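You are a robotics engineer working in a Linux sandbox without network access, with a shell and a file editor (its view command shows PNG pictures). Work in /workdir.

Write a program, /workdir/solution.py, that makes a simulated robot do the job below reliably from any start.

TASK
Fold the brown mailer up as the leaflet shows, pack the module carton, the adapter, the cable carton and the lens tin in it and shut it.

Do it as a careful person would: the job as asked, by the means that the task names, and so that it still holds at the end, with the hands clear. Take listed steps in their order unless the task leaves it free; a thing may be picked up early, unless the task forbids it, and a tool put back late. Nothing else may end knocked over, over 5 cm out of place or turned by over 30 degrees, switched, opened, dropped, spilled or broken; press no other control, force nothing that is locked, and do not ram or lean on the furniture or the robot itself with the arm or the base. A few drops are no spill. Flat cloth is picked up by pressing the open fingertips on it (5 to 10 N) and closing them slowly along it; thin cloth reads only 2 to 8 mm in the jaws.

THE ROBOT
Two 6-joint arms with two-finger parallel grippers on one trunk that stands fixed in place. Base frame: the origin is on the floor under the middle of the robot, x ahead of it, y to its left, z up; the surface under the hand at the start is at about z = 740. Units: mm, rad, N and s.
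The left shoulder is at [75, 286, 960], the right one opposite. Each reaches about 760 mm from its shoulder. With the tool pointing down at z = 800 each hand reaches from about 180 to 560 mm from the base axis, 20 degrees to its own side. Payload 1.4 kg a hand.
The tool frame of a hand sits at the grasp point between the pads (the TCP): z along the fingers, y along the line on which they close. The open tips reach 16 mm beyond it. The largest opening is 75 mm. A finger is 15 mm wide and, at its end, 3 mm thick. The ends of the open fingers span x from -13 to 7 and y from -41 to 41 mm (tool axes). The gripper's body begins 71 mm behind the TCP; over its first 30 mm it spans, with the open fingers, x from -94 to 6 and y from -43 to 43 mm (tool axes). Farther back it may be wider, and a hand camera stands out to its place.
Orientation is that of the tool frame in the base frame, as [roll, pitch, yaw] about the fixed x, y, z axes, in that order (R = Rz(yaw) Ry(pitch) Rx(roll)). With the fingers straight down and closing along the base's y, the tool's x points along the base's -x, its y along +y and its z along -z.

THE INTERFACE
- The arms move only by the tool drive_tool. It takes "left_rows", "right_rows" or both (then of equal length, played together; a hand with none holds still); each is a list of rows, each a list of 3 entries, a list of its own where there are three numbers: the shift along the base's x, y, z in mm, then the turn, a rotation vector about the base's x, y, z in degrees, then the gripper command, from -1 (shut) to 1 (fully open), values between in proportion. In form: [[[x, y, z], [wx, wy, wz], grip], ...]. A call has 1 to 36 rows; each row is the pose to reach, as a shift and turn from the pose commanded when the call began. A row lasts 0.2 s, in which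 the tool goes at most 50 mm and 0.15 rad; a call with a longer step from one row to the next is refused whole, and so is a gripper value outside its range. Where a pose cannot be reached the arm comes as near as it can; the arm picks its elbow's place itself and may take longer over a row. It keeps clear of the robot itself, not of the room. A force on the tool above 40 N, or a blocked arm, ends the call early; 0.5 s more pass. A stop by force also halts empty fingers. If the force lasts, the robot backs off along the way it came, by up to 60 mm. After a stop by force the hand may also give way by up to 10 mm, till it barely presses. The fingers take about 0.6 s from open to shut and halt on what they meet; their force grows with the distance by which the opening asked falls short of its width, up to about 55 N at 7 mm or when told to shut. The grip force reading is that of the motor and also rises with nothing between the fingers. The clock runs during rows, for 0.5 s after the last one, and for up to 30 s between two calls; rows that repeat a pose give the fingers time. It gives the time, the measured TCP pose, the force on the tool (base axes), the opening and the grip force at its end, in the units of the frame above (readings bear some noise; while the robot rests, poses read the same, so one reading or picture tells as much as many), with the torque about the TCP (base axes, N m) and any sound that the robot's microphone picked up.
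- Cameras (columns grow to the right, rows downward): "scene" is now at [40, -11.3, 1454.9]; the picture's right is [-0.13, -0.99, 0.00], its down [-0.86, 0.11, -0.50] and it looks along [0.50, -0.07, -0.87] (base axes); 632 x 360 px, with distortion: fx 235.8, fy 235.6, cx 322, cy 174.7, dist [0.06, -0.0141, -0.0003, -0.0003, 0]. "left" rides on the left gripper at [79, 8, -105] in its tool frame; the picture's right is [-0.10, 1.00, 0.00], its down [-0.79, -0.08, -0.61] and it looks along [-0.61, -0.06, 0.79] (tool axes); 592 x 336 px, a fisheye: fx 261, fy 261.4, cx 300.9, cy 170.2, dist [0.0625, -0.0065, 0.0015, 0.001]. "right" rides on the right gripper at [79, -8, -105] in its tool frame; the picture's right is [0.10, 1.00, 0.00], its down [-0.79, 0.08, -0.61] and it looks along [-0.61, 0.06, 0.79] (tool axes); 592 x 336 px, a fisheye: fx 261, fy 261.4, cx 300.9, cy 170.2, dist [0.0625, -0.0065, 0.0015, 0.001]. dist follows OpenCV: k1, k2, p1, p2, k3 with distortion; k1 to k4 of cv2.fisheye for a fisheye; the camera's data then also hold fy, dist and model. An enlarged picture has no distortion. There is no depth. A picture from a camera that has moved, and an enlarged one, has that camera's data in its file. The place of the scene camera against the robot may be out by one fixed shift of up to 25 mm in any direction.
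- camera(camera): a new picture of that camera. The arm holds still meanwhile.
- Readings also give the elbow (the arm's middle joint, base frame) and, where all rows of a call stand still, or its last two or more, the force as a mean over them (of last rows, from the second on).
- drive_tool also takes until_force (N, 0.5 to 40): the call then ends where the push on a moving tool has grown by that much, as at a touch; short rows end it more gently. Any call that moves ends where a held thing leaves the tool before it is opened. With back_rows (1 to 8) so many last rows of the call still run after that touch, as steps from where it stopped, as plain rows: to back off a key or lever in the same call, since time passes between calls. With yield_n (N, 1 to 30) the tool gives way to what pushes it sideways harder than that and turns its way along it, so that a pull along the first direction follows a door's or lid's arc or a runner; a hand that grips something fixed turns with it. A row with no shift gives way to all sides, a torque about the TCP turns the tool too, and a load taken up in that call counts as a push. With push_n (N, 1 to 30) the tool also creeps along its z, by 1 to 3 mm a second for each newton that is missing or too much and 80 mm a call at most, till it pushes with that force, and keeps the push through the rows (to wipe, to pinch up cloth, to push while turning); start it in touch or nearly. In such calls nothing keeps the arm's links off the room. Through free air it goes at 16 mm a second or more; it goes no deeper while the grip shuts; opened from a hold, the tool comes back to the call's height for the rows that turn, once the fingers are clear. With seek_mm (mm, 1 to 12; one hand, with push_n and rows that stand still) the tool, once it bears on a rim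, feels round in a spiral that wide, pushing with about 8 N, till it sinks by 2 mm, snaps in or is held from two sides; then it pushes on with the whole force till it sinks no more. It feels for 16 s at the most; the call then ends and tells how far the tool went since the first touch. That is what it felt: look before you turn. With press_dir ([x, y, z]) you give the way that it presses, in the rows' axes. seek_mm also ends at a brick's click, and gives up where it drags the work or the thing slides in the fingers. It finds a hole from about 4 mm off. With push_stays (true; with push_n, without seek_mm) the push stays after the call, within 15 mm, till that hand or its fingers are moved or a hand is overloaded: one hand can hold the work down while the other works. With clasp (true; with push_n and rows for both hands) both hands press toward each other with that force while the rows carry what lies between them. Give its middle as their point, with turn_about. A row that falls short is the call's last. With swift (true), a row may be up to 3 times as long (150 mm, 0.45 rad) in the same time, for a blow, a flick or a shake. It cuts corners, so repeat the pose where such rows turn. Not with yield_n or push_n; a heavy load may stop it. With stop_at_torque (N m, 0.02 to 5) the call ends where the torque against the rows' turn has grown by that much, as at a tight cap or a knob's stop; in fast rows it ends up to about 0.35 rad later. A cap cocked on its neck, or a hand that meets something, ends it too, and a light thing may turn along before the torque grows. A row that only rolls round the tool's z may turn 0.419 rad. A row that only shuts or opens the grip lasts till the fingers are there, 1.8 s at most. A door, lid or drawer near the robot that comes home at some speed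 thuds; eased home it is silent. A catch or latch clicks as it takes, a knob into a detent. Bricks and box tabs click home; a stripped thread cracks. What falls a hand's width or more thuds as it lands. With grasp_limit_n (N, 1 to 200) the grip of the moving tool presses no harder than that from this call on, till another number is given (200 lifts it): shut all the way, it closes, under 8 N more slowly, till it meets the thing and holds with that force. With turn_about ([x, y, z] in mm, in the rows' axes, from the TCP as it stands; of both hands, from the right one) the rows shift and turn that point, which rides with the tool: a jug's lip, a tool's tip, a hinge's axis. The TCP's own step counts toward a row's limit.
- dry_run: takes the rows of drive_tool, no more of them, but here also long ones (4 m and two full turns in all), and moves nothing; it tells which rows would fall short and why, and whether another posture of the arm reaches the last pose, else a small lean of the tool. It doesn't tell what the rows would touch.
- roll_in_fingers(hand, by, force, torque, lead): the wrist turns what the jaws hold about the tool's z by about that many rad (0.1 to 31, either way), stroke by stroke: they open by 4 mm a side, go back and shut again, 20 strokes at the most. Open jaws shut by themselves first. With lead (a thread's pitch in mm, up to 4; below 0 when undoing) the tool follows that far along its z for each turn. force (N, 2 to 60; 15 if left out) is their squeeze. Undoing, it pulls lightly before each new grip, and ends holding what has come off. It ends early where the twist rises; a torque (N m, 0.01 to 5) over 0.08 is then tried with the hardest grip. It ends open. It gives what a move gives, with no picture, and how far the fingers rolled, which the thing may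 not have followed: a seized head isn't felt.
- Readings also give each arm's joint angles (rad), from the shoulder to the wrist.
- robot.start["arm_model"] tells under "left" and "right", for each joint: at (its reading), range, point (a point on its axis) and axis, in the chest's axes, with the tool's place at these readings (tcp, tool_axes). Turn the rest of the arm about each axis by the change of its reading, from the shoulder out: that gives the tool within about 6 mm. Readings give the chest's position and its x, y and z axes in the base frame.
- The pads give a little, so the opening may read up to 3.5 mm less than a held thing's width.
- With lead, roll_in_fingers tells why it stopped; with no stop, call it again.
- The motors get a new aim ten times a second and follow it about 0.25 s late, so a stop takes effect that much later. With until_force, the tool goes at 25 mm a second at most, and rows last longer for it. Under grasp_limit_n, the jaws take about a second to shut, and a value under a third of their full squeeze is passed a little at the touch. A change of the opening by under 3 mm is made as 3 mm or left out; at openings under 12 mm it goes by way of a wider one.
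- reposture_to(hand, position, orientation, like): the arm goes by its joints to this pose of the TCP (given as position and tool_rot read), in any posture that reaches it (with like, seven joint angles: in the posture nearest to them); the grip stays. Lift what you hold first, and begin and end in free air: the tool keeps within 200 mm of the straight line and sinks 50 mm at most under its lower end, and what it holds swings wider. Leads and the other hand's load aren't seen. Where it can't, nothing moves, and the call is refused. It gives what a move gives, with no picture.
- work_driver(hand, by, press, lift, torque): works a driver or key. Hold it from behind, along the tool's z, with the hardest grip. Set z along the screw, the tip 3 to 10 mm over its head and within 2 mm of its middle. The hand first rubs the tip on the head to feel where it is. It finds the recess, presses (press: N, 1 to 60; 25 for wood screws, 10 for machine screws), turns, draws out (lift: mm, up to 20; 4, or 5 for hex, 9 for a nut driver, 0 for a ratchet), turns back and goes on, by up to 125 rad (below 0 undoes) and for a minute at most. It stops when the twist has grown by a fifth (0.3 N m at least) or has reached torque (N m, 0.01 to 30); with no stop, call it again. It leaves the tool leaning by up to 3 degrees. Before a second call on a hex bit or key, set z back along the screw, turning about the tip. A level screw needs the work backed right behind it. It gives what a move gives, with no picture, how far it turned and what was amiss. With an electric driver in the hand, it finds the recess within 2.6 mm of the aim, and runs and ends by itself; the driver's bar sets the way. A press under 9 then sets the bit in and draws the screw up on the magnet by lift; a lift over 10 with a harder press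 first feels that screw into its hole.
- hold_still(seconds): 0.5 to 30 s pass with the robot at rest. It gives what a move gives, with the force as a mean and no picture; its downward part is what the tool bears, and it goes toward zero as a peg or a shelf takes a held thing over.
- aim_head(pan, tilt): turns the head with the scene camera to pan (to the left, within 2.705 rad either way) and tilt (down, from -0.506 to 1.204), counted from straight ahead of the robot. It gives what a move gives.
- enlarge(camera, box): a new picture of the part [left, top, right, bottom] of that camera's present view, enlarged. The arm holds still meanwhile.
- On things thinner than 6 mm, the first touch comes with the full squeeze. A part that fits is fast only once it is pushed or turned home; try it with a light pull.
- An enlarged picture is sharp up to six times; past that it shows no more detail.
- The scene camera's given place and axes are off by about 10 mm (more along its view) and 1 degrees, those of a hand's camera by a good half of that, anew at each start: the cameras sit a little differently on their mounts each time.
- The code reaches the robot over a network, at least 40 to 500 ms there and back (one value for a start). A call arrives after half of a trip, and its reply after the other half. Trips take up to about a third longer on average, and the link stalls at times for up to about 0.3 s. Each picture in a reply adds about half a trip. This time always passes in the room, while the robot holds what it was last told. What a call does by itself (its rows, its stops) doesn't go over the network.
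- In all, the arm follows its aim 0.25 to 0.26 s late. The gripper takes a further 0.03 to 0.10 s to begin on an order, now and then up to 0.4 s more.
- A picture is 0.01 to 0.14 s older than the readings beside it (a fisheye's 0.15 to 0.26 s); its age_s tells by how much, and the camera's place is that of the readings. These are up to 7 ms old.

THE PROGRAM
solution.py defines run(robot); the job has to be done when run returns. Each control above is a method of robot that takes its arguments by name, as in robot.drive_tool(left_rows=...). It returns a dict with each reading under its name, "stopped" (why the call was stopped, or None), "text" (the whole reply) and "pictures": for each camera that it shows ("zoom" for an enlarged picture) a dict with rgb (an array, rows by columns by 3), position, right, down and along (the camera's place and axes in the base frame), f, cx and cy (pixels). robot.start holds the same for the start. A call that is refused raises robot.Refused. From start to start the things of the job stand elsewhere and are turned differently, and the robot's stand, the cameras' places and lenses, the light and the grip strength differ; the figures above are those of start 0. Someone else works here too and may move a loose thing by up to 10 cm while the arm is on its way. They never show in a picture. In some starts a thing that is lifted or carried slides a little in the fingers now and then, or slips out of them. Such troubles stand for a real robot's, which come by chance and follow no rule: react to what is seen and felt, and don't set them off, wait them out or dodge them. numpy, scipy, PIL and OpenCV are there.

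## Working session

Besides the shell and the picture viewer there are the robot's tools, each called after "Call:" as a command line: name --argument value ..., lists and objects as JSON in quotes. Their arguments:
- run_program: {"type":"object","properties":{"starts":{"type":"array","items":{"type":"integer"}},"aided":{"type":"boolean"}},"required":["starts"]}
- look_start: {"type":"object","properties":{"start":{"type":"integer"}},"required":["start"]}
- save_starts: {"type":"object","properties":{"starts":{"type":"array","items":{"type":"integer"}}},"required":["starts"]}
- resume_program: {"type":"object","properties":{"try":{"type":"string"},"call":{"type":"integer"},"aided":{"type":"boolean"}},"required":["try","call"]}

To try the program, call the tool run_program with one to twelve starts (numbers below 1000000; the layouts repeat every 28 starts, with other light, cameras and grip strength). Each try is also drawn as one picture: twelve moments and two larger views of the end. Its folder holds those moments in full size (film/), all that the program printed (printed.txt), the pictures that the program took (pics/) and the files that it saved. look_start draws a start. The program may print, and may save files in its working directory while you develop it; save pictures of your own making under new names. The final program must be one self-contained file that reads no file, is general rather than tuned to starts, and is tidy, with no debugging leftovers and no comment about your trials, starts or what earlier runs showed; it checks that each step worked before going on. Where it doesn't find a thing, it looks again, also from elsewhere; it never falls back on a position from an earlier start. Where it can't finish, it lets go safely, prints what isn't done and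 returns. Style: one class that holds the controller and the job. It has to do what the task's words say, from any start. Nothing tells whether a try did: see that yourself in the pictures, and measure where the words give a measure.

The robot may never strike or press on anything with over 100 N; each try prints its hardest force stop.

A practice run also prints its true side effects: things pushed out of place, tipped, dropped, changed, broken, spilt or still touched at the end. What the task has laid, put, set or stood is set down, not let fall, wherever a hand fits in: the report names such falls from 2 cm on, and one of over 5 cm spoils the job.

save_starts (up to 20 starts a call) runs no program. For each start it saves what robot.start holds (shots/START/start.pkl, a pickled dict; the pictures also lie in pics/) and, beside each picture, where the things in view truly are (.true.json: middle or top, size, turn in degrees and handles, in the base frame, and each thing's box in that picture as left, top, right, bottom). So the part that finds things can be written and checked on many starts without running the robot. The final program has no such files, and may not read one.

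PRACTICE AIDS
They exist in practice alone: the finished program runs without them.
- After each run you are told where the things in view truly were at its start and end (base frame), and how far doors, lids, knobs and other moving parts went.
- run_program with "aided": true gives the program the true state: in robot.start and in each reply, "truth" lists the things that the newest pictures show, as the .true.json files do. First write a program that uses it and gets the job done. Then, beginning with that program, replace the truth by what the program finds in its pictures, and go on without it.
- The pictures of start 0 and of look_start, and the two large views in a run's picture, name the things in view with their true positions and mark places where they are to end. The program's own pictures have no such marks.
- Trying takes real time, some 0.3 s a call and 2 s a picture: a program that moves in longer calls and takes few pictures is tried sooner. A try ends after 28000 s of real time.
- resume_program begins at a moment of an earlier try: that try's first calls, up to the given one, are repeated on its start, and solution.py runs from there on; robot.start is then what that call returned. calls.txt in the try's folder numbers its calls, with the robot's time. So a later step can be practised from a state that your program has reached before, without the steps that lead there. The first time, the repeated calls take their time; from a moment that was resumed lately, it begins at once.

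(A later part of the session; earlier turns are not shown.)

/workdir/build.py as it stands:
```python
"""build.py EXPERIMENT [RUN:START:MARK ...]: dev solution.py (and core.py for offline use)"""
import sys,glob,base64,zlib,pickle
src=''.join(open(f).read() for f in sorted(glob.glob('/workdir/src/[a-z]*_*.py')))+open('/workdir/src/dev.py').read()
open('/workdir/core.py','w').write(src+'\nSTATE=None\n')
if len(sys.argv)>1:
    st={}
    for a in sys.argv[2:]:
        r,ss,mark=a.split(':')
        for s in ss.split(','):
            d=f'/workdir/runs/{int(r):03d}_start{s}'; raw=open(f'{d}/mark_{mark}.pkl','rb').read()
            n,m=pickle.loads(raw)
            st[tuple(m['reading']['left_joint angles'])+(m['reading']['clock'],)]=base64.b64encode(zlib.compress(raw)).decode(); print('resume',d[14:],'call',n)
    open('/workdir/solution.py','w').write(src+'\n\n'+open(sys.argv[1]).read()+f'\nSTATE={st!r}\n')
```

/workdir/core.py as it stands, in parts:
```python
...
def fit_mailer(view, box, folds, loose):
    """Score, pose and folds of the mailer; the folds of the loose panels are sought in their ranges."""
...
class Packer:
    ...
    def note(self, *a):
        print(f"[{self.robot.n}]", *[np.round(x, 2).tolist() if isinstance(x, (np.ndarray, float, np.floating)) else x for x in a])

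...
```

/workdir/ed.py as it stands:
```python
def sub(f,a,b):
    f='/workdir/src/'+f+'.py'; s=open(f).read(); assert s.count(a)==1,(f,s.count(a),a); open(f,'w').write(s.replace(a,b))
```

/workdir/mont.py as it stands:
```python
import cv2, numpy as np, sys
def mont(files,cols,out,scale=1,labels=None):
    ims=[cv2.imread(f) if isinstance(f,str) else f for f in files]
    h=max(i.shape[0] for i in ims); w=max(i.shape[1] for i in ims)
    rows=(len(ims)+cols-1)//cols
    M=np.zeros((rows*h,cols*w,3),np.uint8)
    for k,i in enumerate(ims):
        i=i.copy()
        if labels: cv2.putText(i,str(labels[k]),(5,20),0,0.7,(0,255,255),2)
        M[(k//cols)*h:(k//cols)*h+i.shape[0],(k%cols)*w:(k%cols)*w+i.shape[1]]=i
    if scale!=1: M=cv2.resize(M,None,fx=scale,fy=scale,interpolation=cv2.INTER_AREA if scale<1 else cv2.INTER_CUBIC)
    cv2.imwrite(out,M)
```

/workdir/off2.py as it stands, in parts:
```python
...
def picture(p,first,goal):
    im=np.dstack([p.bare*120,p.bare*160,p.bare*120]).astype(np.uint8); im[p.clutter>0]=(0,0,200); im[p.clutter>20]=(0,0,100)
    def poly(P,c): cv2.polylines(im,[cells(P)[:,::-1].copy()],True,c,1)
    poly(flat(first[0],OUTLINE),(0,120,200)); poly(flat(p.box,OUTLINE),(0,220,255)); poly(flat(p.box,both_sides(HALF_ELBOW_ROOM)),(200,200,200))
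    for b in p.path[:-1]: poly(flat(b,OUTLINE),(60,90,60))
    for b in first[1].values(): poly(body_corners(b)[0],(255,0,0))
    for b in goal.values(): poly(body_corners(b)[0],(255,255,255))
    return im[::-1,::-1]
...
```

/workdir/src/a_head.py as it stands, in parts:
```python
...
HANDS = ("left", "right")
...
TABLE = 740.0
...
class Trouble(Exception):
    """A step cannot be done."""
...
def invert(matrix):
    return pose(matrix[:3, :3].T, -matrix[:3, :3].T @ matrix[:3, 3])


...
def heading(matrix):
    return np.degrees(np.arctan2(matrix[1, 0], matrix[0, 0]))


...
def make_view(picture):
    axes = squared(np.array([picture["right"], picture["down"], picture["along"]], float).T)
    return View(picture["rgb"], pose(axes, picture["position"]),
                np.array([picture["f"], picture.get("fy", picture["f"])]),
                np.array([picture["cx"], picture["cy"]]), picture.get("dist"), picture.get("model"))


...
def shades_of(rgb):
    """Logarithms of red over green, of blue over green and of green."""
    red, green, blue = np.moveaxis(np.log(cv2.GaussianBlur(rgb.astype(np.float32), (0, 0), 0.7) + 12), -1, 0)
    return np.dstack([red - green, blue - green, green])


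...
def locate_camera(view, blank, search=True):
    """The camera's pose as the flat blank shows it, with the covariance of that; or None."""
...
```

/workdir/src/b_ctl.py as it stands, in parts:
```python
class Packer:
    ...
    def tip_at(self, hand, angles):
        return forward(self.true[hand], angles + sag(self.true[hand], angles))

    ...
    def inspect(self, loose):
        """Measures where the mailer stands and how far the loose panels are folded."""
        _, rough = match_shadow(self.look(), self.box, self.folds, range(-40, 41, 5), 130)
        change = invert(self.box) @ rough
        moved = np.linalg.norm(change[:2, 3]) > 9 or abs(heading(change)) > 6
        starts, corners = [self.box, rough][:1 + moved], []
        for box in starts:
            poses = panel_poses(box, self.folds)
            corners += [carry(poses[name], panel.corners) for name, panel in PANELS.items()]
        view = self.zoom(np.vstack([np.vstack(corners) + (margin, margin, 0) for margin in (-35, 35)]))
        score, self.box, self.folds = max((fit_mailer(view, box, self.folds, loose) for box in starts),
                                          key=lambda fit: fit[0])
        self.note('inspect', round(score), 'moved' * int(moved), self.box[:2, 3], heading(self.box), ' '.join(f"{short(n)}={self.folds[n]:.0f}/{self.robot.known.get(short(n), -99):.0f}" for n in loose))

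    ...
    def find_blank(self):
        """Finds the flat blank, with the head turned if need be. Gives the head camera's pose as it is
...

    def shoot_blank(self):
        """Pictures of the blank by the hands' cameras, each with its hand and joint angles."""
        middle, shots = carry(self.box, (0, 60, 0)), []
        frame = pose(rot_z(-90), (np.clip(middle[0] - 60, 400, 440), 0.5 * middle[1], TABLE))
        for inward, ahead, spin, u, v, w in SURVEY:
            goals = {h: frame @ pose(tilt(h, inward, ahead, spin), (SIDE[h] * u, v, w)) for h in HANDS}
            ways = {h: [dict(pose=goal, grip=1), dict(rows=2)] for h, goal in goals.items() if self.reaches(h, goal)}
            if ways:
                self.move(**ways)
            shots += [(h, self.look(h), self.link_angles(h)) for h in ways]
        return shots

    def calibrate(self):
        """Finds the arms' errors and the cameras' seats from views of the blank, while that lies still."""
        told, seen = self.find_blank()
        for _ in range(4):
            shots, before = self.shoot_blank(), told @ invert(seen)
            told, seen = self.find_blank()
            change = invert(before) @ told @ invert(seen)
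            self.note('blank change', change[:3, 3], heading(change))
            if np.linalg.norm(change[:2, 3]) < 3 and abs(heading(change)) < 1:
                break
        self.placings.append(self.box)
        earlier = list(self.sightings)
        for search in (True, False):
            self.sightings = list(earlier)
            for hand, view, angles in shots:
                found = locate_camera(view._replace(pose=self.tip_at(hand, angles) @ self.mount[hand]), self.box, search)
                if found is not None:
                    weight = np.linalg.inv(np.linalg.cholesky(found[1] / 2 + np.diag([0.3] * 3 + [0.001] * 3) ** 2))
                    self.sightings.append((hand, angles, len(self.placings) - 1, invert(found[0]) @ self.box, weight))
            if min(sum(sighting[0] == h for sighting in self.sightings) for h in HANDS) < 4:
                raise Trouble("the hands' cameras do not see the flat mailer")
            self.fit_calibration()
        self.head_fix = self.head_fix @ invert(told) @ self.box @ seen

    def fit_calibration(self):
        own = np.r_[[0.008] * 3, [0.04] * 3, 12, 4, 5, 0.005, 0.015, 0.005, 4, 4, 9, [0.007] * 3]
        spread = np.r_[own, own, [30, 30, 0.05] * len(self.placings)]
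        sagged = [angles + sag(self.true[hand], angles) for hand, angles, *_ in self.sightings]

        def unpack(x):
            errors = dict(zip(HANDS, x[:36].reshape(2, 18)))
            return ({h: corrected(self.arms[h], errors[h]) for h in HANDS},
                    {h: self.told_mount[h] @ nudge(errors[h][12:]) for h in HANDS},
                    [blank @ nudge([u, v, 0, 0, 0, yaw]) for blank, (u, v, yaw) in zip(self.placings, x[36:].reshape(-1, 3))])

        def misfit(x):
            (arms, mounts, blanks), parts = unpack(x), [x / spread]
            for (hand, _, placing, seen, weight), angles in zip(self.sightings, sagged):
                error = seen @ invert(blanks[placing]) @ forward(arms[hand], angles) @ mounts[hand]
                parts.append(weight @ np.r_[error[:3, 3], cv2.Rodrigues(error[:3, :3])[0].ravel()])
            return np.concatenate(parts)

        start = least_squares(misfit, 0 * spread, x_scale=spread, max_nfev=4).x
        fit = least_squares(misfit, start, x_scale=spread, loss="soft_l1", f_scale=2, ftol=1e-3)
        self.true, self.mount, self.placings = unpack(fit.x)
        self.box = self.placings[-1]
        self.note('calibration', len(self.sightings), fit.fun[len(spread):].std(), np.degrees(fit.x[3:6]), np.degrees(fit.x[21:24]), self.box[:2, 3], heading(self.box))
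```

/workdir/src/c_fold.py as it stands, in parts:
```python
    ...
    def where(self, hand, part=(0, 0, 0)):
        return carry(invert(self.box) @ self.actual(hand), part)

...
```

```bash
cd /workdir; python3 - <<'E'
from ed import sub
sub('a_head','''# Colours as logarithms of red and of blue over green: those of the mat, and how the others differ from it.
MAT = np.array([-0.255, -0.22])
''','''MAT = np.float32([0.77, 1, 0.8])  # the mat's colour in a picture without a cast
# Colours as logarithms of red and of blue over green, less those of the mat.
''')
sub('a_head','''def shades_of(rgb):
    """Logarithms of red over green, of blue over green and of green."""
    red, green, blue = np.moveaxis(np.log(cv2.GaussianBlur(rgb.astype(np.float32), (0, 0), 0.7) + 12), -1, 0)
    return np.dstack([red - green, blue - green, green])


def white_balance(rgb):
    """The gains that give the mat its usual colour, or None where too little of it is in sight."""
    shades = shades_of(rgb)
    mat = (shades[..., 0] + shades[..., 1] < -0.28) & (shades[..., 0] < 0) & (rgb[..., 1] > 70)
    if mat.mean() < 0.06:
        return None
    red, blue = np.median(rgb[mat][:, ::2] / rgb[mat][:, 1:2], axis=0)
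    return np.float32([MAT[0] / red, 1, MAT[1] / blue])
''','''def white_balance(rgb, otherwise):
    """The gains that give the mat its usual colour, if enough of it is in sight."""
    ratios = np.float32(rgb) / np.maximum(rgb[..., 1:2], 1)
    mat = (ratios.sum(-1) < 2.75) & (ratios[..., 0] < 1) & (ratios[..., 2] > 0.55) & (rgb[..., 1] > 70)
    return MAT / np.median(ratios[mat], axis=0) if mat.mean() > 0.06 else otherwise
''')
sub('a_head','''    brown = ((r - g) / total > 0.015) & ((g - b) / total > 0.02) & (b > 0.35 * r) & (total > 150)''',
'''    brown = (((r - g) / total > 0.015) | (r > 252)) & ((g - b) / total > 0.02) & (b > 0.35 * r) & (total > 150)''')
sub('b_ctl','''        self.adrift = set()
''','''        self.adrift, self.gains = set(), dict.fromkeys(HANDS + ("scene",), np.ones(3, np.float32))
''')
sub('b_ctl','''    def look(self, camera="scene"):''','''    def develop(self, camera, picture):
        """A picture as a view without its camera's colour cast."""
        rgb = picture["rgb"]
        gains = self.gains[camera] = white_balance(rgb, self.gains[camera])
        return make_view(picture)._replace(rgb=rgb * np.where(rgb > 252, np.maximum(gains, 1), gains))

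    def look(self, camera="scene"):''')
sub('b_ctl','''view = make_view(self.robot.camera(camera=camera)["pictures"][camera])''','''view = self.develop(camera, self.robot.camera(camera=camera)["pictures"][camera])''')
sub('b_ctl','''view = make_view(self.robot.enlarge(camera="scene", box=box)["pictures"]["zoom"])''','''view = self.develop("scene", self.robot.enlarge(camera="scene", box=box)["pictures"]["zoom"])''')
sub('b_ctl',"self.told_mount[camera])[0]) < 1.2:","self.told_mount[camera])[0]) < 2.5:")
sub('dev',"dict(adrift=set(HANDS),","dict(gains=dict.fromkeys(HANDS + ('scene',), np.ones(3, np.float32)), adrift=set(HANDS),")
sub('dev',"d['scene']._replace(rgb=d['scene'].rgb * 0)","d['scene']._replace(rgb=np.uint8(d['scene'].rgb * 0))")
E
cat vz.py | head -30; cat src/c_fold.py
```

```text
from core import *
import pickle,json,time
from mont import mont
np.set_printoptions(precision=1,suppress=True,linewidth=200)
LONG={short(n if n!='tuck' else 'tuck flap').replace('wing','W'):n for n in PANELS}
def folds(**k): return {LONG[a]:b for a,b in k.items()}
def load(f,fix):
    d=json.load(open(f[:-3]+'json')); d['rgb']=cv2.imread(f)[...,::-1].copy(); v=make_view(d); return v._replace(pose=v.pose@fix)
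def draw(v,box,F,k=2):
    im=cv2.resize(v.rgb[...,::-1],None,fx=k,fy=k,interpolation=cv2.INTER_CUBIC)
    for p in seen_rims(v,panel_poses(box,F),list(PANELS))[0]: cv2.circle(im,np.int32((p+0.5)*k*16-8).tolist(),10,(255,255,0),-1,cv2.LINE_AA,4)
    return im


    # ------------------------------------------------------------ working on the mailer

    def at(self, rotation, point, part=(0, 0, 0), push=None, **more):
        """A station in the mailer's frame that brings a part of the hand to a point."""
        if push is not None:
            more["push"] = self.box[:3, :3] @ push
        return dict(pose=self.box @ pose(rotation, np.subtract(point, rotation @ part)), **more)

    def on_arc(self, rotation, crease, degrees, radius, part=(0, 0, 0), inward=0, onward=0, **more):
        """A station on a panel's outer face, pushing toward the crease and on round it."""
        along, normal = swung(crease, degrees)
        return self.at(rotation, crease.origin + radius * along - CARD / 2 * normal, part,
                       onward * normal - inward * along, **more)

    def where(self, hand, part=(0, 0, 0)):
        return carry(invert(self.box) @ self.actual(hand), part)

    def fold_felt(self, hand, crease, part=(0, 0, 0)):
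        """How far a panel is folded whose outer face the hand bears on."""
        arm = self.where(hand, part) - crease.origin
        out, up = arm @ crease.out, arm @ crease.up
        return (np.degrees(np.arctan2(up, out) + CARD / 2 / np.hypot(up, out)) + 90) % 360 - 90

    def go(self, hand, speed, *stations):
        self.move(speed=speed, **{hand: stations})

    def come(self, hand, first, *more):
        """Brings a free hand to a station over all that is in the way, and then through further ones."""
        way = self.route(hand, first["pose"], self.heights())
        self.go(hand, 35, *[{**first, **station, "rows": 1} for station in way], *more)

    def wait(self, seconds):
        self.reading = self.robot.hold_still(seconds=seconds)

    def hold(self, hand, rotation, point, force=14, top=0.0):
        """Presses the card to the table, or a thing of that height to the card."""
        point = np.array([*point, 3.5 + top])
        self.go(hand, 30, self.at(rotation, point + 45 * UP, grip=-1), self.at(rotation, point + 10 * UP))
        self.go(hand, 6, self.at(rotation, point), dict(push=-force * UP))
        if abs(self.where(hand)[2] - top) > 9:
            raise Trouble(f"the {hand} hand does not rest on the mailer")

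    def hold_floor(self, hand):
        s, rotation = SIDE[hand], tilt(hand, 20, 27)
        self.come(hand, self.at(rotation, (s * 70, -30, 120), grip=-1), self.at(rotation, (s * 22, -5, 70)))
        self.hold(hand, rotation, (s * 22, -5))

    def hold_wall(self, hand):
        """Sets the slightly open fingers astride a side wall and presses it down. Gives the station to leave by."""
        s, rotation, grip = SIDE[hand], tilt(hand, 55, 3), grip_for(11)
        upper = pad_tip(rotation, grip, UP)
        away = self.at(rotation, (s * 150, -15, 105), grip=grip)
        self.come(hand, away, self.at(rotation, (s * 106, -8, 64), upper))
        self.settle(hand, 2)
        self.go(hand, 4, self.at(rotation, (s * 92, -8, 64), upper))
        self.go(hand, 4, self.at(rotation, (s * 92, -8, 59), upper, (0, 0, -3)))
        self.go(hand, 6, dict(push=self.box[:3, :3] @ (-2 * s, 0, -14)))
        if self.where(hand, upper)[2] < 50:
            raise Trouble(f"the {hand} hand has missed the wall")
        return away

    def hold_load(self, hand):
        """Presses on a packed thing in the front row. Gives the station to leave by."""
        body, rotation = self.things["adapter" if hand == "left" else "lens tin"], tilt(hand, 9, 26)
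        u, v, _ = carry(invert(self.box), body.place[:3, 3]) + (0, 6, 0)
        away = self.at(rotation, (u, -50, 125), grip=-1)
        self.come(hand, away)
        self.hold(hand, rotation, (u, min(v, -18)), top=body.size[2])
        return away

    def let_go(self, hand, height=75):
        self.go(hand, 10, dict(push=(0, 0, 0)), dict(pose=raised(self.goal(hand), height)))

    def step_aside(self, hand):
        self.go(hand, 30, self.at(tilt(hand, 30, 15), (SIDE[hand] * 190, -20, 110), push=(0, 0, 0)))

    def pinch(self, hand, *stations):
        self.go(hand, 8, *stations, dict(rows=2))
        if not 0.8 < self.reading[hand + "_finger_gap"] < 7:
            raise Trouble(f"the {hand} hand has missed the card")

    def lift_edge(self, hand, rotation, part, crease, radius, force, lifting):
        """Sets a finger on the table beside a flat panel, pushes it against the panel's edge
        and lifts that by friction, through the given stations."""
        def reach():
            arm = self.where(hand, part) - crease.origin
            return np.hypot(arm @ crease.out, arm @ crease.up)

        out = np.array(crease.out, float)
        edge = crease.origin + radius * out - UP
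        for more in (0, 1, -1):
            beside = edge + 11 * out
            self.go(hand, 30, self.at(rotation, beside + 45 * UP, part, (0, 0, 0)), self.at(rotation, beside + 10 * UP, part))
            self.settle(hand, 2.5)
            self.go(hand, 4, self.at(rotation, beside, part, -(3 + more) * UP), self.at(rotation, edge, part, -2 * out - 2.5 * UP),
                    self.at(rotation, edge, part, -(force + more) * out - 1.5 * UP))
            before = reach()
            self.tell('edge', [hand])
            self.go(hand, 6, *lifting)
            self.tell(f'lifted {radius:.0f} {before:.1f} {reach():.1f}', [])
            if reach() > min(before, radius) - 8:
                return
        raise Trouble(f"the card slips off the {hand} hand")

    def press_fold(self, hand, crease, degrees, part=(0, 0, 0)):
        """Bears on a panel until it is folded that far, and gives the crease time to set."""
        normal = self.box[:3, :3] @ swung(crease, degrees)[1]
        for _ in range(5):
            short = degrees - self.fold_felt(hand, crease, part)
            if short < 3 or self.push[hand] @ normal > 12:
                break
            self.go(hand, 3, dict(push=self.push[hand] + normal * min(0.16 * short, 2.5)))
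        self.wait(6)
        self.tell(f'pressed {self.fold_felt(hand, crease, part):.0f} {self.push[hand] @ normal:.1f}', [])

    # ------------------------------------------------------------ the front and back walls

    def crease_front_wall(self):
        """Tips the floor up about the back crease, takes the front wall by its faces and keeps
        it upright while the floor comes down again. Ends with the fingers astride the wall."""
        hinge, facing = Crease(np.array([68, 56.5, 0]), (0, -1, 0), UP), (1, 0, 0)
        holding, rotation, grip = lean(40, -100, (-1, 0, 0)), lean(7, 0, facing), grip_for(66)
        part = pad_tip(rotation, grip, (0, -1, 0))
        self.come("left", self.at(holding, (-60, 80, 90), grip=-1))
        self.hold("left", holding, (-50, 90), 18)
        self.come("right", self.at(rotation, (68, -130, 70), part, grip=grip))

        def tipped(degrees, radius, inward, onward):
            leaning = lean(np.interp(degrees, (24, 47, 70, 90), (7, 20, 20, 0)), 0, facing)
            opening = grip_for(np.interp(degrees, (35, 60), (66, 38)))
            return self.on_arc(leaning, hinge, degrees, radius, pad_tip(leaning, opening, (0, -1, 0)),
                               inward, onward, grip=opening)

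        def astride(floor, wall, **more):
            point = hinge.origin + 113 * swung(hinge, floor)[0] + 33 * swung(hinge, wall)[0]
            return self.at(lean(90 - wall, 0, facing), point, **more)

        self.lift_edge("right", rotation, part, hinge, 170.3, 6, [tipped(3, 170, 6, 0.5), tipped(12, 170, 6, 1), tipped(24, 169, 5.5, 1.5)])
        self.go("right", 9, tipped(35, 168, 4, 1.5), tipped(47, 166, 2.5, 1.2))
        self.tell('47', [])
        self.go("right", 9, tipped(60, 160, 0.8, 1.2), tipped(78, 146, 0.5, 1.2))
        self.tell('up', ['right'])
        self.folds["back wall"] = 35
        self.pinch("right", astride(77, 81, grip=-1, rows=5))
        self.wait(3)
        self.go("right", 10, astride(55, 70, push=(0, 0, 0)))
        self.let_go("left", 25)
        self.go("left", 30, self.at(lean(40, -90, (-1, 0, 0)), (-205, 88, 60)))
        self.go("right", 10, astride(30, 76, push=-UP), astride(12, 83))
        self.go("right", 8, astride(0, 90, push=-3 * UP))
        self.folds["front wall"] = 45
        self.tell('upright', ['right'])

    def raise_front_wall(self):
        front, holding = Crease(np.array([68, -56.5, 0]), (0, -1, 0), UP), lean(38, -85)
        rotation = lean(10, 0, (1, 0, 0))
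        part = pad_tip(rotation, 0, (0, -1, 0))
        fresh = self.folds["front wall"] < 35
        if fresh:
            self.crease_front_wall()
            self.go("left", 30, self.at(holding, (-205, 12, 85)))
        else:
            self.come("left", self.at(holding, (-205, 12, 85), grip=-1))
        self.go("left", 30, self.at(holding, (-60, 12, 80)))
        self.hold("left", holding, (-50, 12))
        if fresh:
            self.go("right", 8, self.on_arc(rotation, front, 88, 36, part, 0, 1, grip=0, rows=4))
        else:
            start = self.folds["front wall"]
            self.come("right", self.at(rotation, (68, -70 - 57 * np.cos(np.radians(start)), 85), part, grip=0))
            self.go("right", 8, self.at(rotation, (68, -70 - 57 * np.cos(np.radians(start)), 32), part),
                    self.on_arc(rotation, front, max(start, 75), 45, part, 0, 1.5))
        self.go("right", 5, *[self.on_arc(rotation, front, degrees, 44, part, 0, force)
                              for degrees, force in [(90, 2.5), (105, 3), (125, 4), (150, 5)]])
        self.press_fold("right", front, 152, part)
        self.go("right", 8, *[self.on_arc(rotation, front, degrees, radius, part)
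                              for degrees, radius in [(125, 46), (100, 48), (70, 55), (65, 85)]])
        self.folds["front wall"] = 85
        self.let_go("left")

    def raise_back_wall(self):
        """Hooks a finger under the lid, which stands off the table by now, and swings it over."""
        def hooked(degrees, radius, u, slope, bearing, force=0.0):
            return self.on_arc(lean(slope, bearing), Crease(np.array([u, 56.5, 0]), (0, 1, 0), UP),
                               degrees, radius, onward=force)

        self.come("left", self.at(lean(45, -80), (-125, -15, 75), grip=-1))
        self.hold("left", lean(45, -80), (-125, -15))
        start = self.folds["back wall"]
        swing = [(25, 190, 56, 58, 62), (42, 188, 56, 58, 68, 0.3), (60, 184, 56, 58, 78, 0.7),
                 (85, 182, 56, 55, 90, 1.2), (108, 175, 50, 45, 90, 1.5)]
        swing = swing[max(0, sum(station[0] < start - 6 for station in swing) - 1):]
        degrees, radius, _, slope, bearing = swing[0][:5]
        self.come("right", dict(hooked(degrees + 5, radius, 185, slope, bearing), grip=-1))
        self.go("right", 12, hooked(degrees, radius, 110, slope, bearing), hooked(*swing[0][:5]))
        self.tell('hook', ['right'])
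        self.go("right", 10, *[hooked(*station) for station in swing[1:]])
        self.go("right", 10, hooked(118, 110, 20, 35, 90, 2.5), hooked(135, 100, 10, 35, 90, 3),
                hooked(146, 75, 10, 35, 90, 4.5), hooked(150, 46, 10, 35, 90, 7))
        self.press_fold("right", Crease(np.array([10, 56.5, 0]), (0, 1, 0), UP), 150)
        self.go("right", 10, hooked(125, 50, 10, 35, 90), hooked(100, 60, 20, 35, 90), hooked(70, 70, 40, 35, 90),
                self.at(lean(35, 80), (190, 100, 70)))
        self.folds["back wall"] = 85
        self.let_go("left")

    # ------------------------------------------------------------ the ears

    def fold_ears(self, hand):
        s, back, front = SIDE[hand], f"{hand} back ear", f"{hand} front ear"
        self.hold_floor(OTHER[hand])

        def behind(ear, degrees, radius, off, rotation, force):
            along, normal = swung(ear, degrees)
            return self.at(rotation, ear.origin + radius * along - off * normal, push=force * normal)

        if self.folds[back] < 68:
            ear = Crease(np.array([s * 95, 56.5, 11]), (s, 0, 0), (0, -1, 0))
            self.come(hand, self.at(tilt(hand, 48, 5), (s * 190, 80, 70), grip=-1),
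                      self.at(tilt(hand, 48, 0), (s * 175, 92, 25)), self.at(tilt(hand, 48, 0), (s * 136, 90, 12)))
            self.go(hand, 9, *[behind(ear, degrees, radius, off, tilt(hand, *angles), force)
                               for degrees, radius, off, angles, force in [
                (-10, 41, 6.5, (48, 0, 0), 0.8), (20, 41, 6.5, (48, 0, 0), 0.8), (55, 40, 5.5, (46, 12, 0), 0.8),
                (90, 39, 4.5, (45, 28, 0), 0.8), (120, 39, 5.5, (35, 38, 20), 0.8), (143, 39, 6.5, (25, 42, 20), 1.5),
                (154, 39, 6.5, (22, 42, 20), 1.5)]])
            self.wait(3)
            self.go(hand, 15, self.at(tilt(hand, 30, 35, 10), (s * 72, 2, 25), push=(0, 0, 0)),
                    self.at(tilt(hand, 30, 30, 10), (s * 85, -10, 75)))
            self.folds[back] = 82
            self.tell('back ear', [])
        if self.folds[front] < 68:
            ear = Crease(np.array([s * 95, -56.5, 11]), (s, 0, 0), (0, 1, 0))
            self.come(hand, self.at(tilt(hand, 40, 20, 90), (s * 140, -88, 80), grip=-1),
                      self.at(tilt(hand, 44, 20, 90), (s * 136, -86, 12)))
            self.go(hand, 9, *[behind(ear, degrees, radius, off, tilt(hand, 45, ahead, 90), 0.8)
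                               for degrees, radius, off, ahead in [(-10, 41, 4.5, 20), (20, 41, 4.5, 20), (55, 40, 5.5, 15),
                                                                   (90, 39, 5.5, 8), (120, 39, 5.5, 2), (150, 39, 5.5, 0)]])
            self.wait(3)
            self.go(hand, 12, self.at(tilt(hand, 35, 5, 90), (s * 70, -14, 35), push=(0, 0, 0)),
                    self.at(tilt(hand, 35, 10, 90), (s * 85, -14, 85)))
            self.folds[front] = 82
            self.tell('front ear', [])
        self.step_aside(hand)
        self.let_go(OTHER[hand])

    def square_walls(self, hand):
        """Pushes the front and back walls upright; the ears, standing on the floor, keep them so."""
        s, rotation = SIDE[hand], tilt(hand, 25, 10, 90)
        self.come(hand, self.at(rotation, (s * 75, -88, 85), grip=-1), self.at(rotation, (s * 70, -82, 42)))
        self.go(hand, 6, self.at(rotation, (s * 70, -60, 42), push=(0, 1.5, 0)))
        self.go(hand, 12, self.at(rotation, (s * 70, -80, 42), push=(0, 0, 0)), self.at(rotation, (s * 100, -80, 90)))
        rotation = lean(40, s * 90)
        self.go(hand, 30, self.at(tilt(hand, 35, 10, 30), (s * 190, 0, 80)), self.at(rotation, (s * 180, 100, 45)),
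                self.at(rotation, (s * 80, 95, 42)))
        self.go(hand, 6, self.at(rotation, (s * 70, 66, 42), push=(0, -1.5, 0)))
        self.go(hand, 12, self.at(rotation, (s * 80, 92, 42), push=(0, 0, 0)))
        self.go(hand, 30, self.at(rotation, (s * 190, 95, 50)))
        self.tell('squared', [])

    # ------------------------------------------------------------ the rolled side walls

    def crease_inner_wall(self, hand):
        """Pushes on the inner wall's edge and swings it up about the wall's top."""
        s, radius = SIDE[hand], 64.5
        out, plumb = np.array([s, 0, 0]), tilt(hand, -1, -2, -2)
        crease = Crease(np.array([s * 156.2, -30, 0]), out, UP)

        def on_edge(degrees, share=1.0):
            along, normal = swung(crease, degrees)
            push = 1.8 * min(1, 0.15 + degrees / 45) * normal - np.interp(degrees, (20, 50), (7, 5.5)) * along
            point = crease.origin + radius * along + 3 * np.cos(np.radians(min(degrees, 90))) * out
            return self.at(tilt(hand, -1, -2, np.interp(degrees, (50, 100), (-2, -62))), point, push=share * push)

        self.come(hand, self.at(plumb, (s * 240, -30, 75), grip=-1))
        self.lift_edge(hand, plumb, (0, 0, 0), crease, radius + 3, 8, list(map(on_edge, (12, 25, 38, 50))))
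        self.go(hand, 7, *map(on_edge, (63, 76, 89, 102, 115, 128)))
        self.wait(3)
        self.go(hand, 10, on_edge(110, 0.8), on_edge(93, 0.6), on_edge(75, 0.3))
        self.go(hand, 12, self.at(plumb, crease.origin + (radius + 25) * swung(crease, 75)[0], push=(0, 0, 0)))
        self.folds[f"{hand} wall top"], self.folds[f"{hand} inner wall"] = 68, 0
        self.tell('creased', [])

    def crease_outer_wall(self, hand):
        """Takes the raised inner wall by its faces and lifts the outer wall with it."""
        s = SIDE[hand]
        crease = Crease(np.array([s * 98.2, -26, 0]), (s, 0, 0), UP)
        outer = self.folds[f"{hand} outer wall"]
        inner = outer + self.folds[f"{hand} wall top"] + self.folds[f"{hand} inner wall"]

        def on_wall(outer, inner, distance, ahead=20, **more):
            point = crease.origin + 58 * swung(crease, outer)[0] + distance * swung(crease, inner)[0]
            return self.at(tilt(hand, 90 - inner, ahead), point, **more)

        self.go(hand, 12, on_wall(outer, inner, 80, 18, grip=0.2), on_wall(outer, inner, 38, 18))
        self.pinch(hand, dict(grip=-1, rows=4))
        self.go(hand, 8, *[on_wall(outer, inner, 38, push=1.5 * swung(crease, outer)[1])
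                           for outer, inner in [(15, 78), (40, 88), (72, 98)]])
        self.wait(2)
        self.go(hand, 12, on_wall(45, 95, 40, push=(0, 0, 0)), dict(grip=0.3, rows=3),
                self.at(tilt(hand, 10, 20), (s * 140, -26, 122)))
        self.folds[f"{hand} outer wall"] = 38
        self.tell('carried', [])

    def astride_wall(self, hand, u, w, inward, gap, across=0.0, down=0.0):
        s, rotation, grip = SIDE[hand], tilt(hand, inward, 18), grip_for(gap)
        return self.at(rotation, (s * u, -26, w), pad_tip(rotation, grip, (s, 0, 0)), (-s * across, 0, -down),
                       grip=grip, rows=3)

    def cage_wall(self, hand):
        """One finger pushes the outer wall up while the other rolls the inner wall down."""
        self.go(hand, 20, self.astride_wall(hand, 215, 95, 35, 48), self.astride_wall(hand, 200, 38, 44, 48))
        for station in [(160, 36, 44, 48, 0.7, 0), (125, 39, 44, 48, 1.2, 0), (102, 47, 40, 48, 1.4, 0),
                        (101.5, 35, 30, 48, 1.2, 1), (101, 26, 12, 40, 1, 1.5), (101, 14, 3, 38, 0.5, 2.5),
                        (101, 5, -2, 36, 0, 3), (101, 4, -3, 27, 0, 1.5), (101, 4, -3, 19, 0, 1)]:
            self.go(hand, 6, self.astride_wall(hand, *station), dict(rows=1))
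        self.tell('caged', [hand])
        self.mark('caged_' + hand)

    def lock_wall(self, hand):
        """Squeezes the inner wall's foot over its slots till the tabs click in."""
        s = SIDE[hand]
        self.go(hand, 6, self.astride_wall(hand, 102, 4, -6, 13, 0, 1), dict(rows=1))
        self.tell(f'cage {self.reading[hand + "_finger_gap"]} {self.reading[hand + "_gripper_force"]}', [hand])
        self.move(speed=6, squeeze=16, **{hand: [self.astride_wall(hand, 100.5, 2.5, -9, 8, 0, 4), dict(rows=4)]})
        self.tell(f'squeeze {self.reading[hand + "_finger_gap"]} {self.reading[hand + "_gripper_force"]}', [hand])
        self.move(speed=12, squeeze=200, **{hand: [dict(grip=grip_for(23), rows=3), self.astride_wall(hand, 106, 6, -2, 23),
                                                   self.astride_wall(hand, 106, 80, 0, 23)]})
        rotation = tilt(hand, 5, 15)
        self.go(hand, 12, self.at(rotation, (s * 93, -10, 80), grip=-1))
        self.go(hand, 5, self.at(rotation, (s * 93, -10, 60)), dict(push=-10 * UP))
        self.tell('seat', [hand])
        self.let_go(hand, 45)
        self.folds.update({f"{hand} {name}": 90 for name in ("outer wall", "wall top", "inner wall", "front ear", "back ear")})

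    def roll_wall(self, hand):
        self.hold_floor(OTHER[hand])
        outer = self.folds[f"{hand} outer wall"]
        inner = self.folds[f"{hand} wall top"] + self.folds[f"{hand} inner wall"]
        if not self.locked:
            self.square_walls(hand)
        if outer < 25 and inner < 45:
            self.crease_inner_wall(hand)
        else:
            self.come(hand, self.at(tilt(hand, 22, 18), (SIDE[hand] * 190, -26, 130), grip=0.2))
        if outer < 25:
            self.crease_outer_wall(hand)
        self.cage_wall(hand)
        self.lock_wall(hand)
        self.step_aside(hand)
        self.let_go(OTHER[hand])

    def inspect_side(self, hand):
        """A side wall is locked if its tabs were heard to click and it stays upright."""
        loose = dict.fromkeys([f"{hand} outer wall", f"{hand} wall top", f"{hand} inner wall"], (0, 100))
        if self.clicked:
            self.folds.update(dict.fromkeys([*loose, *STANDING], 89))
        self.inspect(loose if self.locked or self.clicked else {**loose, **STANDING})
        if self.clicked and self.folded(80, f"{hand} outer wall"):
            self.locked.add(hand)
        self.clicked = False

    # ------------------------------------------------------------ the lid

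    def fold_wing(self, hand):
        """Hooks the wing's edge with the side of a finger, whose tip then lays the wing on the lid."""
        def behind(degrees, radius, up_finger, angles, force):
            rotation, hinge = tilt(hand, *angles), 56 - 55 * np.sin(np.radians(self.folds["lid"]))
            crease = Crease(np.array([s * 87.3, hinge, 112 + 0.5 * up_finger]), (s, 0, 0), (0, -1, 0))
            part = tip_corner(rotation, swung(crease, degrees)[1]) * (1, 1 + up_finger / 22, 1) - up_finger * UP
            return self.on_arc(rotation, crease, degrees, radius, part, 0, force)

        s, holder = SIDE[hand], OTHER[hand]
        away = self.hold_wall(holder) if self.folded(45, f"{holder} wing") else self.hold_load(holder)
        self.come(hand, self.at(tilt(hand, 50, 15), (s * 200, 30, 120), grip=-1), self.at(tilt(hand, 55, 15), (s * 165, 85, 114)))
        self.go(hand, 12, behind(-22, 52, 22, (55, 15, 0), 0))
        self.go(hand, 7, *[behind(*station) for station in [
            (0, 48, 22, (55, 18, 0), 1.5), (20, 48, 22, (55, 30, 5), 2.5), (45, 48, 19, (50, 45, 20), 2.5),
            (68, 48, 15, (47, 54, 40), 2.5), (95, 36, 0, (47, 54, 40), 2.5), (125, 37, 0, (47, 54, 40), 2.5),
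            (150, 38, 0, (47, 54, 40), 2.5), (172, 38, 0, (45, 58, 50), 3.5), (180, 38, 0, (45, 58, 50), 4.5)]])
        self.wait(3)
        self.go(hand, 12, self.at(tilt(hand, 40, 45, 30), (s * 64, 0, 108), push=(0, 0, 0)),
                self.at(tilt(hand, 40, 30, 10), (s * 110, -25, 115)))
        self.folds[f"{hand} wing"] = 95
        self.step_aside(hand)
        self.let_go(holder, 50)
        self.go(holder, 25, away)

    def fold_tuck(self):
        """Takes the tuck flap by its faces and bends it forward."""
        def on_tuck(ahead, lid, tuck, distance, **more):
            return self.at(tilt("right", 0, ahead, 90), on_lid(lid, tuck, distance)[0] + (28, 0, 0), **more)

        lid, tuck = self.folds["lid"], self.folds["tuck"]
        self.come("right", self.at(tilt("right", 10, 45, 60), (60, -30, 200), grip=0.8), on_tuck(30 + tuck, lid, tuck, 64))
        self.go("right", 12, on_tuck(25 + tuck, lid, tuck, 14))
        self.pinch("right", on_tuck(25 + tuck, 0, 25 + tuck, 12, grip=-1, rows=5))
        self.go("right", 10, on_tuck(55, -3, 58, 12), on_tuck(85, -6, 91, 12))
        self.wait(3)
        self.go("right", 10, on_tuck(50, 4, 46, 12))
        self.go("right", 12, dict(grip=-0.3, rows=3), on_tuck(50, 4, 46, 70))
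        self.folds.update(lid=7, tuck=43)
        self.go("right", 30, self.at(tilt("right", 10, 45, 60), (140, -60, 200)))

    def on_lid_top(self, lid, slope, gap, back=0.0, down=0.0):
        """A station with the right hand's far finger on the lid and its near one before the tuck flap."""
        rotation, grip = tilt("right", 0, slope, 90), grip_for(gap)
        return self.at(rotation, on_lid(lid, 0, -46, 1.5)[0] + (10, 0, 0), pad_tip(rotation, grip, (0, 1, 0)),
                       (0, back, -down), grip=grip, rows=4)

    def lid_felt(self):
        far = pad_tip(tilt("right", 0, 0, 90), self.grip["right"], (0, 1, 0))
        return self.fold_felt("right", Crease(np.array([0, 57.5, 58.2]), UP, (0, -1, 0)), far)

    def swing_lid(self):
        """The near finger keeps the tuck flap bent in while the far one brings the lid down,
        till the flap is behind the front wall."""
        def on_tuck(lid, tuck, distance, slope, gap, onward=0.0, along_push=0.0, outside=1.5):
            point, along, normal = on_lid(lid, tuck, distance, outside)
            rotation, grip = tilt("right", 0, slope, 90), grip_for(gap)
            part = pad_tip(rotation, grip, (0, -1, 0)) * (1 + 3 / gap * (lid + tuck < 90 + slope))
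            return self.at(rotation, point + (10, 0, 0), part, onward * normal + along_push * along, grip=grip)

        def bear(degrees, slope, gap, back, down):
            borne = np.clip((degrees - lid - 8) / 28, 0, 1)
            self.go("right", 5, self.on_lid_top(degrees, slope, gap, back + 1.5 * (1 - borne), down * borne))

        lid, tuck = self.folds["lid"], self.folds["tuck"]
        slope = np.interp(lid, (7, 40), (25, 15))
        self.come("right", on_tuck(lid, tuck, 60, slope + 5, 66, outside=45))
        self.go("right", 15, on_tuck(lid, tuck, 41, slope, 66, outside=12))
        self.settle("right", 1.5)
        self.go("right", 7, on_tuck(lid, tuck, 41, slope, 66, 0.3))
        for station in [(12, 65, 41, 22, 66, 1.8, -0.3), (25, 80, 41, 20, 66, 2.6, -0.3), (40, 88, 41, 15, 62, 2.7)]:
            if station[0] > lid or station[0] == 40:
                self.go("right", 7, on_tuck(max(min(lid, 48), station[0]), *station[1:]))
        self.tell('near', ['right'])
        for station in [(48, 7, 53, 2, 1.5), (55, 14, 50, 1.5, 2.5), (62, 21, 47, 1.5, 3.5), (68, 21, 47, 1.2, 4.5)]:
            bear(*station)
            if self.lid_felt() < station[0] - 14:
                raise Trouble("the lid catches")
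            self.settle("right", 2.5)
            self.tell(f'both {self.lid_felt():.0f}', ['right'])
        for force in (5, 6.5, 8):
            if self.lid_felt() < 69:
                bear(72, 17, 47, 0.8, force)
        self.tell(f'entered {self.lid_felt():.0f}', ['right'])
        if self.lid_felt() < 67:
            raise Trouble("the lid catches")

    def press_lid(self):
        """Lifts the near finger over the front wall and presses the lid home with the far one."""
        self.go("right", 5, self.on_lid_top(73, 3, 52, 0, 5))
        self.tell(f'raised {self.lid_felt():.0f}', ['right'])
        self.go("right", 5, self.on_lid_top(80, -4, 56, -0.5, 6), self.on_lid_top(90, -8, 56, 0, 9))
        self.wait(5)
        self.tell(f'pressed {self.lid_felt():.0f}', ['right'])
        self.folds.update(lid=min(90, self.lid_felt()), tuck=90)
        self.let_go("right", 60)

    def inspect_lid(self):
        """From above a half open lid looks like a shut one, so a hand looks from the side as well."""
        self.inspect({"lid": (-20, 95), "tuck": (0, 110)})
        if not self.folded(30, "lid"):
            return self.inspect_wings()
        self.come("right", self.at(tilt("right", 42, 10), (250, -45, 130), grip=1), dict(rows=2))
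        self.folds.update(lid_from_aside(self.look("right"), self.box, self.folds))
        self.note('side view', self.folds["lid"], self.folds["tuck"])
        self.park()

    def inspect_wings(self):
        self.inspect({"lid": (-20, 35), "left wing": (0, 125), "right wing": (0, 125)})

    def fold_wings(self):
        for hand in HANDS * 2:
            self.attempt(f"folding the {hand} wing", lambda: self.fold_wing(hand), self.inspect_wings,
                         lambda: self.folded(89, f"{hand} wing"))

    def shut_lid(self):
        self.fold_wings()
        self.hold_wall("left")
        if not self.folded(30, "tuck"):
            self.fold_tuck()
            self.inspect({"lid": (-20, 40), "tuck": (0, 90)})
        if not self.folded(30, "tuck"):
            raise Trouble("the tuck flap has sprung back")
        if self.folded(60, "lid") and self.folded(80, "tuck"):
            self.come("right", self.on_lid_top(40, 3, 52))
        else:
            self.swing_lid()
        self.press_lid()
        self.let_go("left", 40)
```

```bash
cd /workdir; cat src/e_slide.py
```

```text
    # ------------------------------------------------------------ bringing the blank to where it can be folded

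    def rank_pushes(self, goal):
        """The pushes that can be made, by how near they and a further one bring the blank to its goal."""
        bases = [spot_of(self.true[hand].points[0]) for hand in HANDS]
        rim = spot_of(outline_marks(OUTLINE, 25)[0] - BLANK_MIDDLE)
        things = patch(*(body_corners(body)[0] for body in self.things.values()))
        fixtures = self.clutter + things * (1 - patch([(0, -300), (0, 300), (900, 300), (900, -300)]))

        def within_reach(tips):
            near = np.zeros(len(tips), bool)
            for base in bases:
                outward = np.cos(np.angle((tips[:, -1] - tips[:, 0]) / (tips[:, -1] - base)))
                near |= np.abs(tips - base).max(1) < np.interp(outward, (0.2, 0.45, 0.8), (610, 520, 470))
            return near & (tips.real.min(1) > max(300, self.edge + 22))

        def crowding(layer, spots, margin):
            room = cv2.distanceTransform(np.uint8(layer == 0), cv2.DIST_L2, 3) * MAP_STEP
            depth = np.maximum(0, margin - room[tuple(np.moveaxis(cells(point_of(spots)), -1, 0))]).max(2)
            return np.maximum(0, depth[:, 1:] - depth[:, :1]).mean(1)

        middles, yaws, tips = pushed(*blank_state(self.box), slice(None))
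        rims = middles[..., None] + np.exp(1j * yaws)[..., None] * rim
        costs = (0.35 * blank_miss(middles[:, -1], yaws[:, -1], goal) + 0.04 * PUSHES.length
                 + 6 * crowding(fixtures, rims, 30) + crowding(things, rims, 15)
                 + 3 * np.maximum(0, min(self.edge + 110, middles[0, 0].real) - middles.real.min(1)))
        usable = np.flatnonzero(within_reach(tips))
        for index in usable:
            state = middles[index, -1], yaws[index, -1]
            later, turned, tips = pushed(*state, [0, 3, 6])
            misses = blank_miss(later[:, -1], turned[:, -1], goal) + 4 + 0.08 * PUSHES.length
            costs[index] += misses[within_reach(tips)].min(initial=blank_miss(*state, goal))
        return usable[np.argsort(costs[usable])]

    def pushing_hand(self, tips, facing):
        """A hand and its rotation for a push along these places. Its flat side is toward the card,
        and it leans so that the fingertip does not dig into the table."""
        heights, points = self.heights(), point_of(tips)
        ways = unit(np.gradient(points, axis=0))
        for reaching, trailing in [(0, 10), (0, 0), (0, 20), (18, 10), (18, 0), (32, 0)]:
            options = []
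            for hand, spin in product(HANDS, range(0, 360, 30)):
                outward = np.degrees(np.angle(tips.mean() - spot_of(self.true[hand].points[0])))
                rotation = (turn(np.radians(trailing) * np.cross(UP, ways[4])) @ rot_z(outward) @ rot_y(-reaching)
                            @ rot_z(spin) @ aim(-UP, (-1, 0, 0)))
                places, postures = [pose(rotation, point) for point in points], []
                if (abs(np.angle(spot_of(rotation[:, 0]) / facing)) > 1.7 or min(map(self.off_wall, places)) < 0
                        or min(headroom(heights, place, 0) for place in places) < -8):
                    continue
                for index, height in [(-1, 45), (-1, 0), (4, 0), (0, 0), (0, 45)]:
                    postures.append(self.posture(hand, raised(places[index], height), 0.15))
                    if postures[-1] is None or digging(self.true[hand], postures[-1], ways[index]) > 0.5 + height:
                        break
                else:
                    if np.abs(np.diff(postures, axis=0)).max() < 1.5:
                        options.append((np.abs(postures).max(0)[5] - 2 * min(np.min(postures, axis=0)[2], 1.3), hand, rotation))
            if options:
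                return min(options, key=lambda option: option[0])[1:]
        return None

    def choose_push(self):
        """The best push for which there is a hand and room, or room can be made: the blank's places and
        the fingertip's along it, the hand with its rotation, and the cells that have to be free."""
        (middle, yaw), stuck, tries = blank_state(self.box), set(), 0
        courses = pushed(middle, yaw, slice(None))
        for index in self.rank_pushes(self.home):
            middles, yaws, tips = (stages[index] for stages in courses)
            places = [blank_at(*state) for state in zip(middles, yaws)]
            swept = widened(patch(*(flat(place, OUTLINE) for place in places)), 5)
            astray = self.in_the_way(swept)
            if stuck.intersection(astray):
                continue
            tries += 1
            if tries > 60:
                break
            tips = np.r_[middle + np.exp(1j * yaw) * PUSHES.landing[index], tips]
            choice = self.pushing_hand(tips, (tips[1] - tips[0]) * np.exp(1j * (yaws[3] - yaw)))
            if choice is not None:
                banned = np.maximum(widened(swept, 25), self.elbow_room())
                stuck.update(name for name in astray if not self.plan_move(name, self.things[name], banned, (self.home, TRAY)))
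                if not stuck.intersection(astray):
                    return places, tips, *choice, astray, banned
        raise Trouble("the flat mailer is out of reach")

    def push_blank(self):
        """Makes a push toward the blank's place with a fingertip on the table, or makes room for it."""
        places, tips, hand, rotation, astray, banned = self.choose_push()
        if astray:
            return self.move_off(astray, banned)
        part = tip_corner(rotation, -UP)
        stations = [pose(rotation, point - rotation @ part * UP) for point in point_of(tips)]
        self.come(hand, dict(pose=raised(stations[0], 45), grip=-1), dict(pose=raised(stations[0], 10)))
        self.settle(hand, 2.5)
        self.go(hand, 4, dict(pose=stations[0], push=-2.5 * UP))
        self.go(hand, 9, *[dict(pose=station, push=point_of(2.5 * step / abs(step), -2.5))
                           for station, step in zip(stations[1:], np.diff(tips))], dict(rows=2))
        self.tell(f'push {abs(tips[-1] - tips[1]):.0f}', [hand])
        back = places[-1][:3, :3] @ places[0][:3, :3].T @ point_of(0.8 * (tips[0] - tips[1]), 3)
        self.go(hand, 12, dict(pose=pose(at=back) @ self.actual(hand), push=(0, 0, 0)))
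        self.let_go(hand, 40)
        self.box = places[-1]
        self.note('meant', self.box[:2, 3], heading(self.box))

    def slide_blank(self):
        for _ in range(25):
            if blank_miss(*blank_state(self.box), self.home) < 9:
                return
            self.guarded("pushing the flat mailer", self.push_blank)
            self.inspect({})
        raise Trouble("the flat mailer cannot be brought to its place")

    def place_blank(self):
        """Clears the things away and pushes the blank to the middle, its front wall toward the robot:
        either with room for a finger on the table before it, or out over the table's edge."""
        self.survey()
        ahead = max(395, self.edge + 144) if self.edge < 275 else self.edge + 88
        self.home = pose(rot_z(-90), (ahead, np.clip(self.wall + 495, 0, 20), TABLE + CARD / 2))
        self.slide_blank()
        self.clear_workplace()
        self.calibrate()
        self.mark('ready')

    def strayed(self):
        change = invert(self.home) @ self.box
        return np.linalg.norm(change[:2, 3] * (0.6, 1)) > 16 or abs(heading(change)) > 5.5

    def put_back(self):
        """Brings a mailer that has been shifted back to its place."""
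        if self.folded(76, "front wall"):
            self.guarded("sliding the mailer back", self.realign)
            self.inspect({})
        elif not self.folded(20, "front wall"):
            self.slide_blank()
        if not self.locked:
            self.clear_workplace()

    def realign(self):
        """Takes the mailer by its standing front wall and slides it back to its place."""
        for hand in sorted(HANDS, key=lambda h: SIDE[h] * self.box[1, 3]):
            tip = pose(tilt(hand, 5, 0, 90), (SIDE[hand] * 35, -57, 38))
            start, end = self.box @ tip, self.home @ tip
            if all(self.posture(hand, place, 0.05, False) is not None for place in (raised(start, 50), start, end)):
                self.come(hand, dict(pose=raised(start, 50), grip=grip_for(32)))
                self.go(hand, 10, dict(pose=start))
                self.pinch(hand, dict(grip=-1, rows=4))
                self.go(hand, 8, dict(pose=end, push=-UP))
                self.settle(hand, 4)
                self.box = self.home
                self.go(hand, 15, dict(grip=grip_for(20), push=(0, 0, 0), rows=3), dict(pose=raised(end, 55)))
                return
        raise Trouble("the mailer is out of reach")
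```

```bash
cd /workdir; python3 - <<'E'
from ed import sub
s=open('src/b_ctl.py').read()
a=s.index('    def calibrate(self):'); b=s.index('    def fit_calibration(self):')
s=s[:a]+'''    def sight_blank(self, shots, placing, search):
        """Where the blank lies before the camera in each picture that shows it, and the weight of that."""
        sightings = []
        for hand, view, angles in shots:
            view = view._replace(pose=self.tip_at(hand, angles) @ self.mount[hand])
            found = locate_camera(view, self.box, search)
            if found is not None:
                weight = np.linalg.inv(np.linalg.cholesky(found[1] / 2 + np.diag([0.3] * 3 + [0.001] * 3) ** 2))
                sightings.append((hand, angles, placing, invert(found[0]) @ self.box, weight))
        return sightings

    def calibrate(self):
        """Finds the arms' errors and the cameras' seats from views of the blank, while that lies still."""
        earlier, placing = self.sightings, len(self.placings)
        told, seen = self.find_blank()
        for rise in (0, 15, 40, 0):
            shots, before = self.shoot_blank(rise), told @ invert(seen)
            told, seen = self.find_blank()
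            change = invert(before) @ told @ invert(seen)
            self.note('blank change', change[:3, 3], heading(change))
            if np.linalg.norm(change[:2, 3]) < 3 and abs(heading(change)) < 1:
                self.sightings = earlier + self.sight_blank(shots, placing, True)
                if min(sum(sighting[0] == h for sighting in self.sightings) for h in HANDS) >= 4:
                    break
        else:
            raise Trouble("the hands' cameras do not see the flat mailer")
        self.placings.append(self.box)
        self.fit_calibration()
        self.sightings = earlier + self.sight_blank(shots, placing, False)
        self.fit_calibration()
        self.head_fix = self.head_fix @ invert(told) @ self.box @ seen

'''+s[b:]
open('src/b_ctl.py','w').write(s)
sub('b_ctl','def shoot_blank(self):','def shoot_blank(self, rise):')
sub('b_ctl','0.5 * middle[1], TABLE))','0.5 * middle[1], TABLE + rise))')
sub('b_ctl','''        score, self.box, self.folds = max((fit_mailer(view, box, self.folds, loose) for box in starts),
                                          key=lambda fit: fit[0])
        self.note('inspect', round(score),''','''        fits = [fit_mailer(view, box, self.folds, loose) for box in starts]
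        _, self.box, self.folds = max(fits, key=lambda fit: fit[0])
        self.note('inspect', round(max(fit[0] for fit in fits)),''')
E
cat xfull.py; python3 final.py /tmp/final.py; python3 build.py xfull.py; cat final.py
```

```text
def experiment(p):
    p.do_job(); p.wait(10); p.snap(); p.tell('end', [])
lines 2253 over 120: 21 False False
"""final.py: the clean solution.py, without the development lines"""
import glob,re,ast,sys
src=''.join(open(f).read() for f in sorted(glob.glob('/workdir/src/[a-z]*_*.py')))
out=[l for l in src.split('\n') if not re.search(r'self\.(note|tell|mark)\(',l) and not l.rstrip().endswith('# dev')]
src='\n'.join(out).rstrip('\n')+'\n\n\ndef run(robot):\n    Packer(robot).do_job()\n'
src=re.sub(r'\n+class Packer','\n\n\nclass Packer',src)
tree=ast.parse(src)
names=[n.id for n in ast.walk(tree) if isinstance(n,ast.Name) and isinstance(n.ctx,ast.Load)]+[n.attr for n in ast.walk(tree) if isinstance(n,ast.Attribute) and isinstance(n.ctx,ast.Load)]
for n in ast.walk(tree):
    if isinstance(n,ast.FunctionDef):
        if n.name not in names and n.name not in('run','__init__'): print('unused def',n.name)
        loads={x.id for x in ast.walk(n) if isinstance(x,ast.Name) and isinstance(x.ctx,ast.Load)}
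        for x in ast.walk(n):
            if isinstance(x,ast.Name) and isinstance(x.ctx,ast.Store) and x.id not in loads and x.id!='_': print('unused var',n.name,x.id)
        for a in n.args.args:
            if a.arg not in loads and a.arg!='self': print('unused arg',n.name,a.arg)
    if isinstance(n,(ast.Import,ast.ImportFrom)):
        for a in n.names:
            if (a.asname or a.name) not in names: print('unused import',a.name)
    if isinstance(n,ast.Attribute) and isinstance(n.ctx,ast.Store) and n.attr not in names: print('unused attr',n.attr)
for n in tree.body:
    if isinstance(n,ast.Assign):
        for x in ast.walk(n.targets[0]):
            if isinstance(x,ast.Name) and x.id not in names: print('unused const',x.id)
print('lines',src.count('\n'),'over 120:',sum(len(l)>120 for l in src.split('\n')),'truth' in src,'known.get' in src)
open(sys.argv[1] if len(sys.argv)>1 else '/workdir/solution.py','w').write(src)
```

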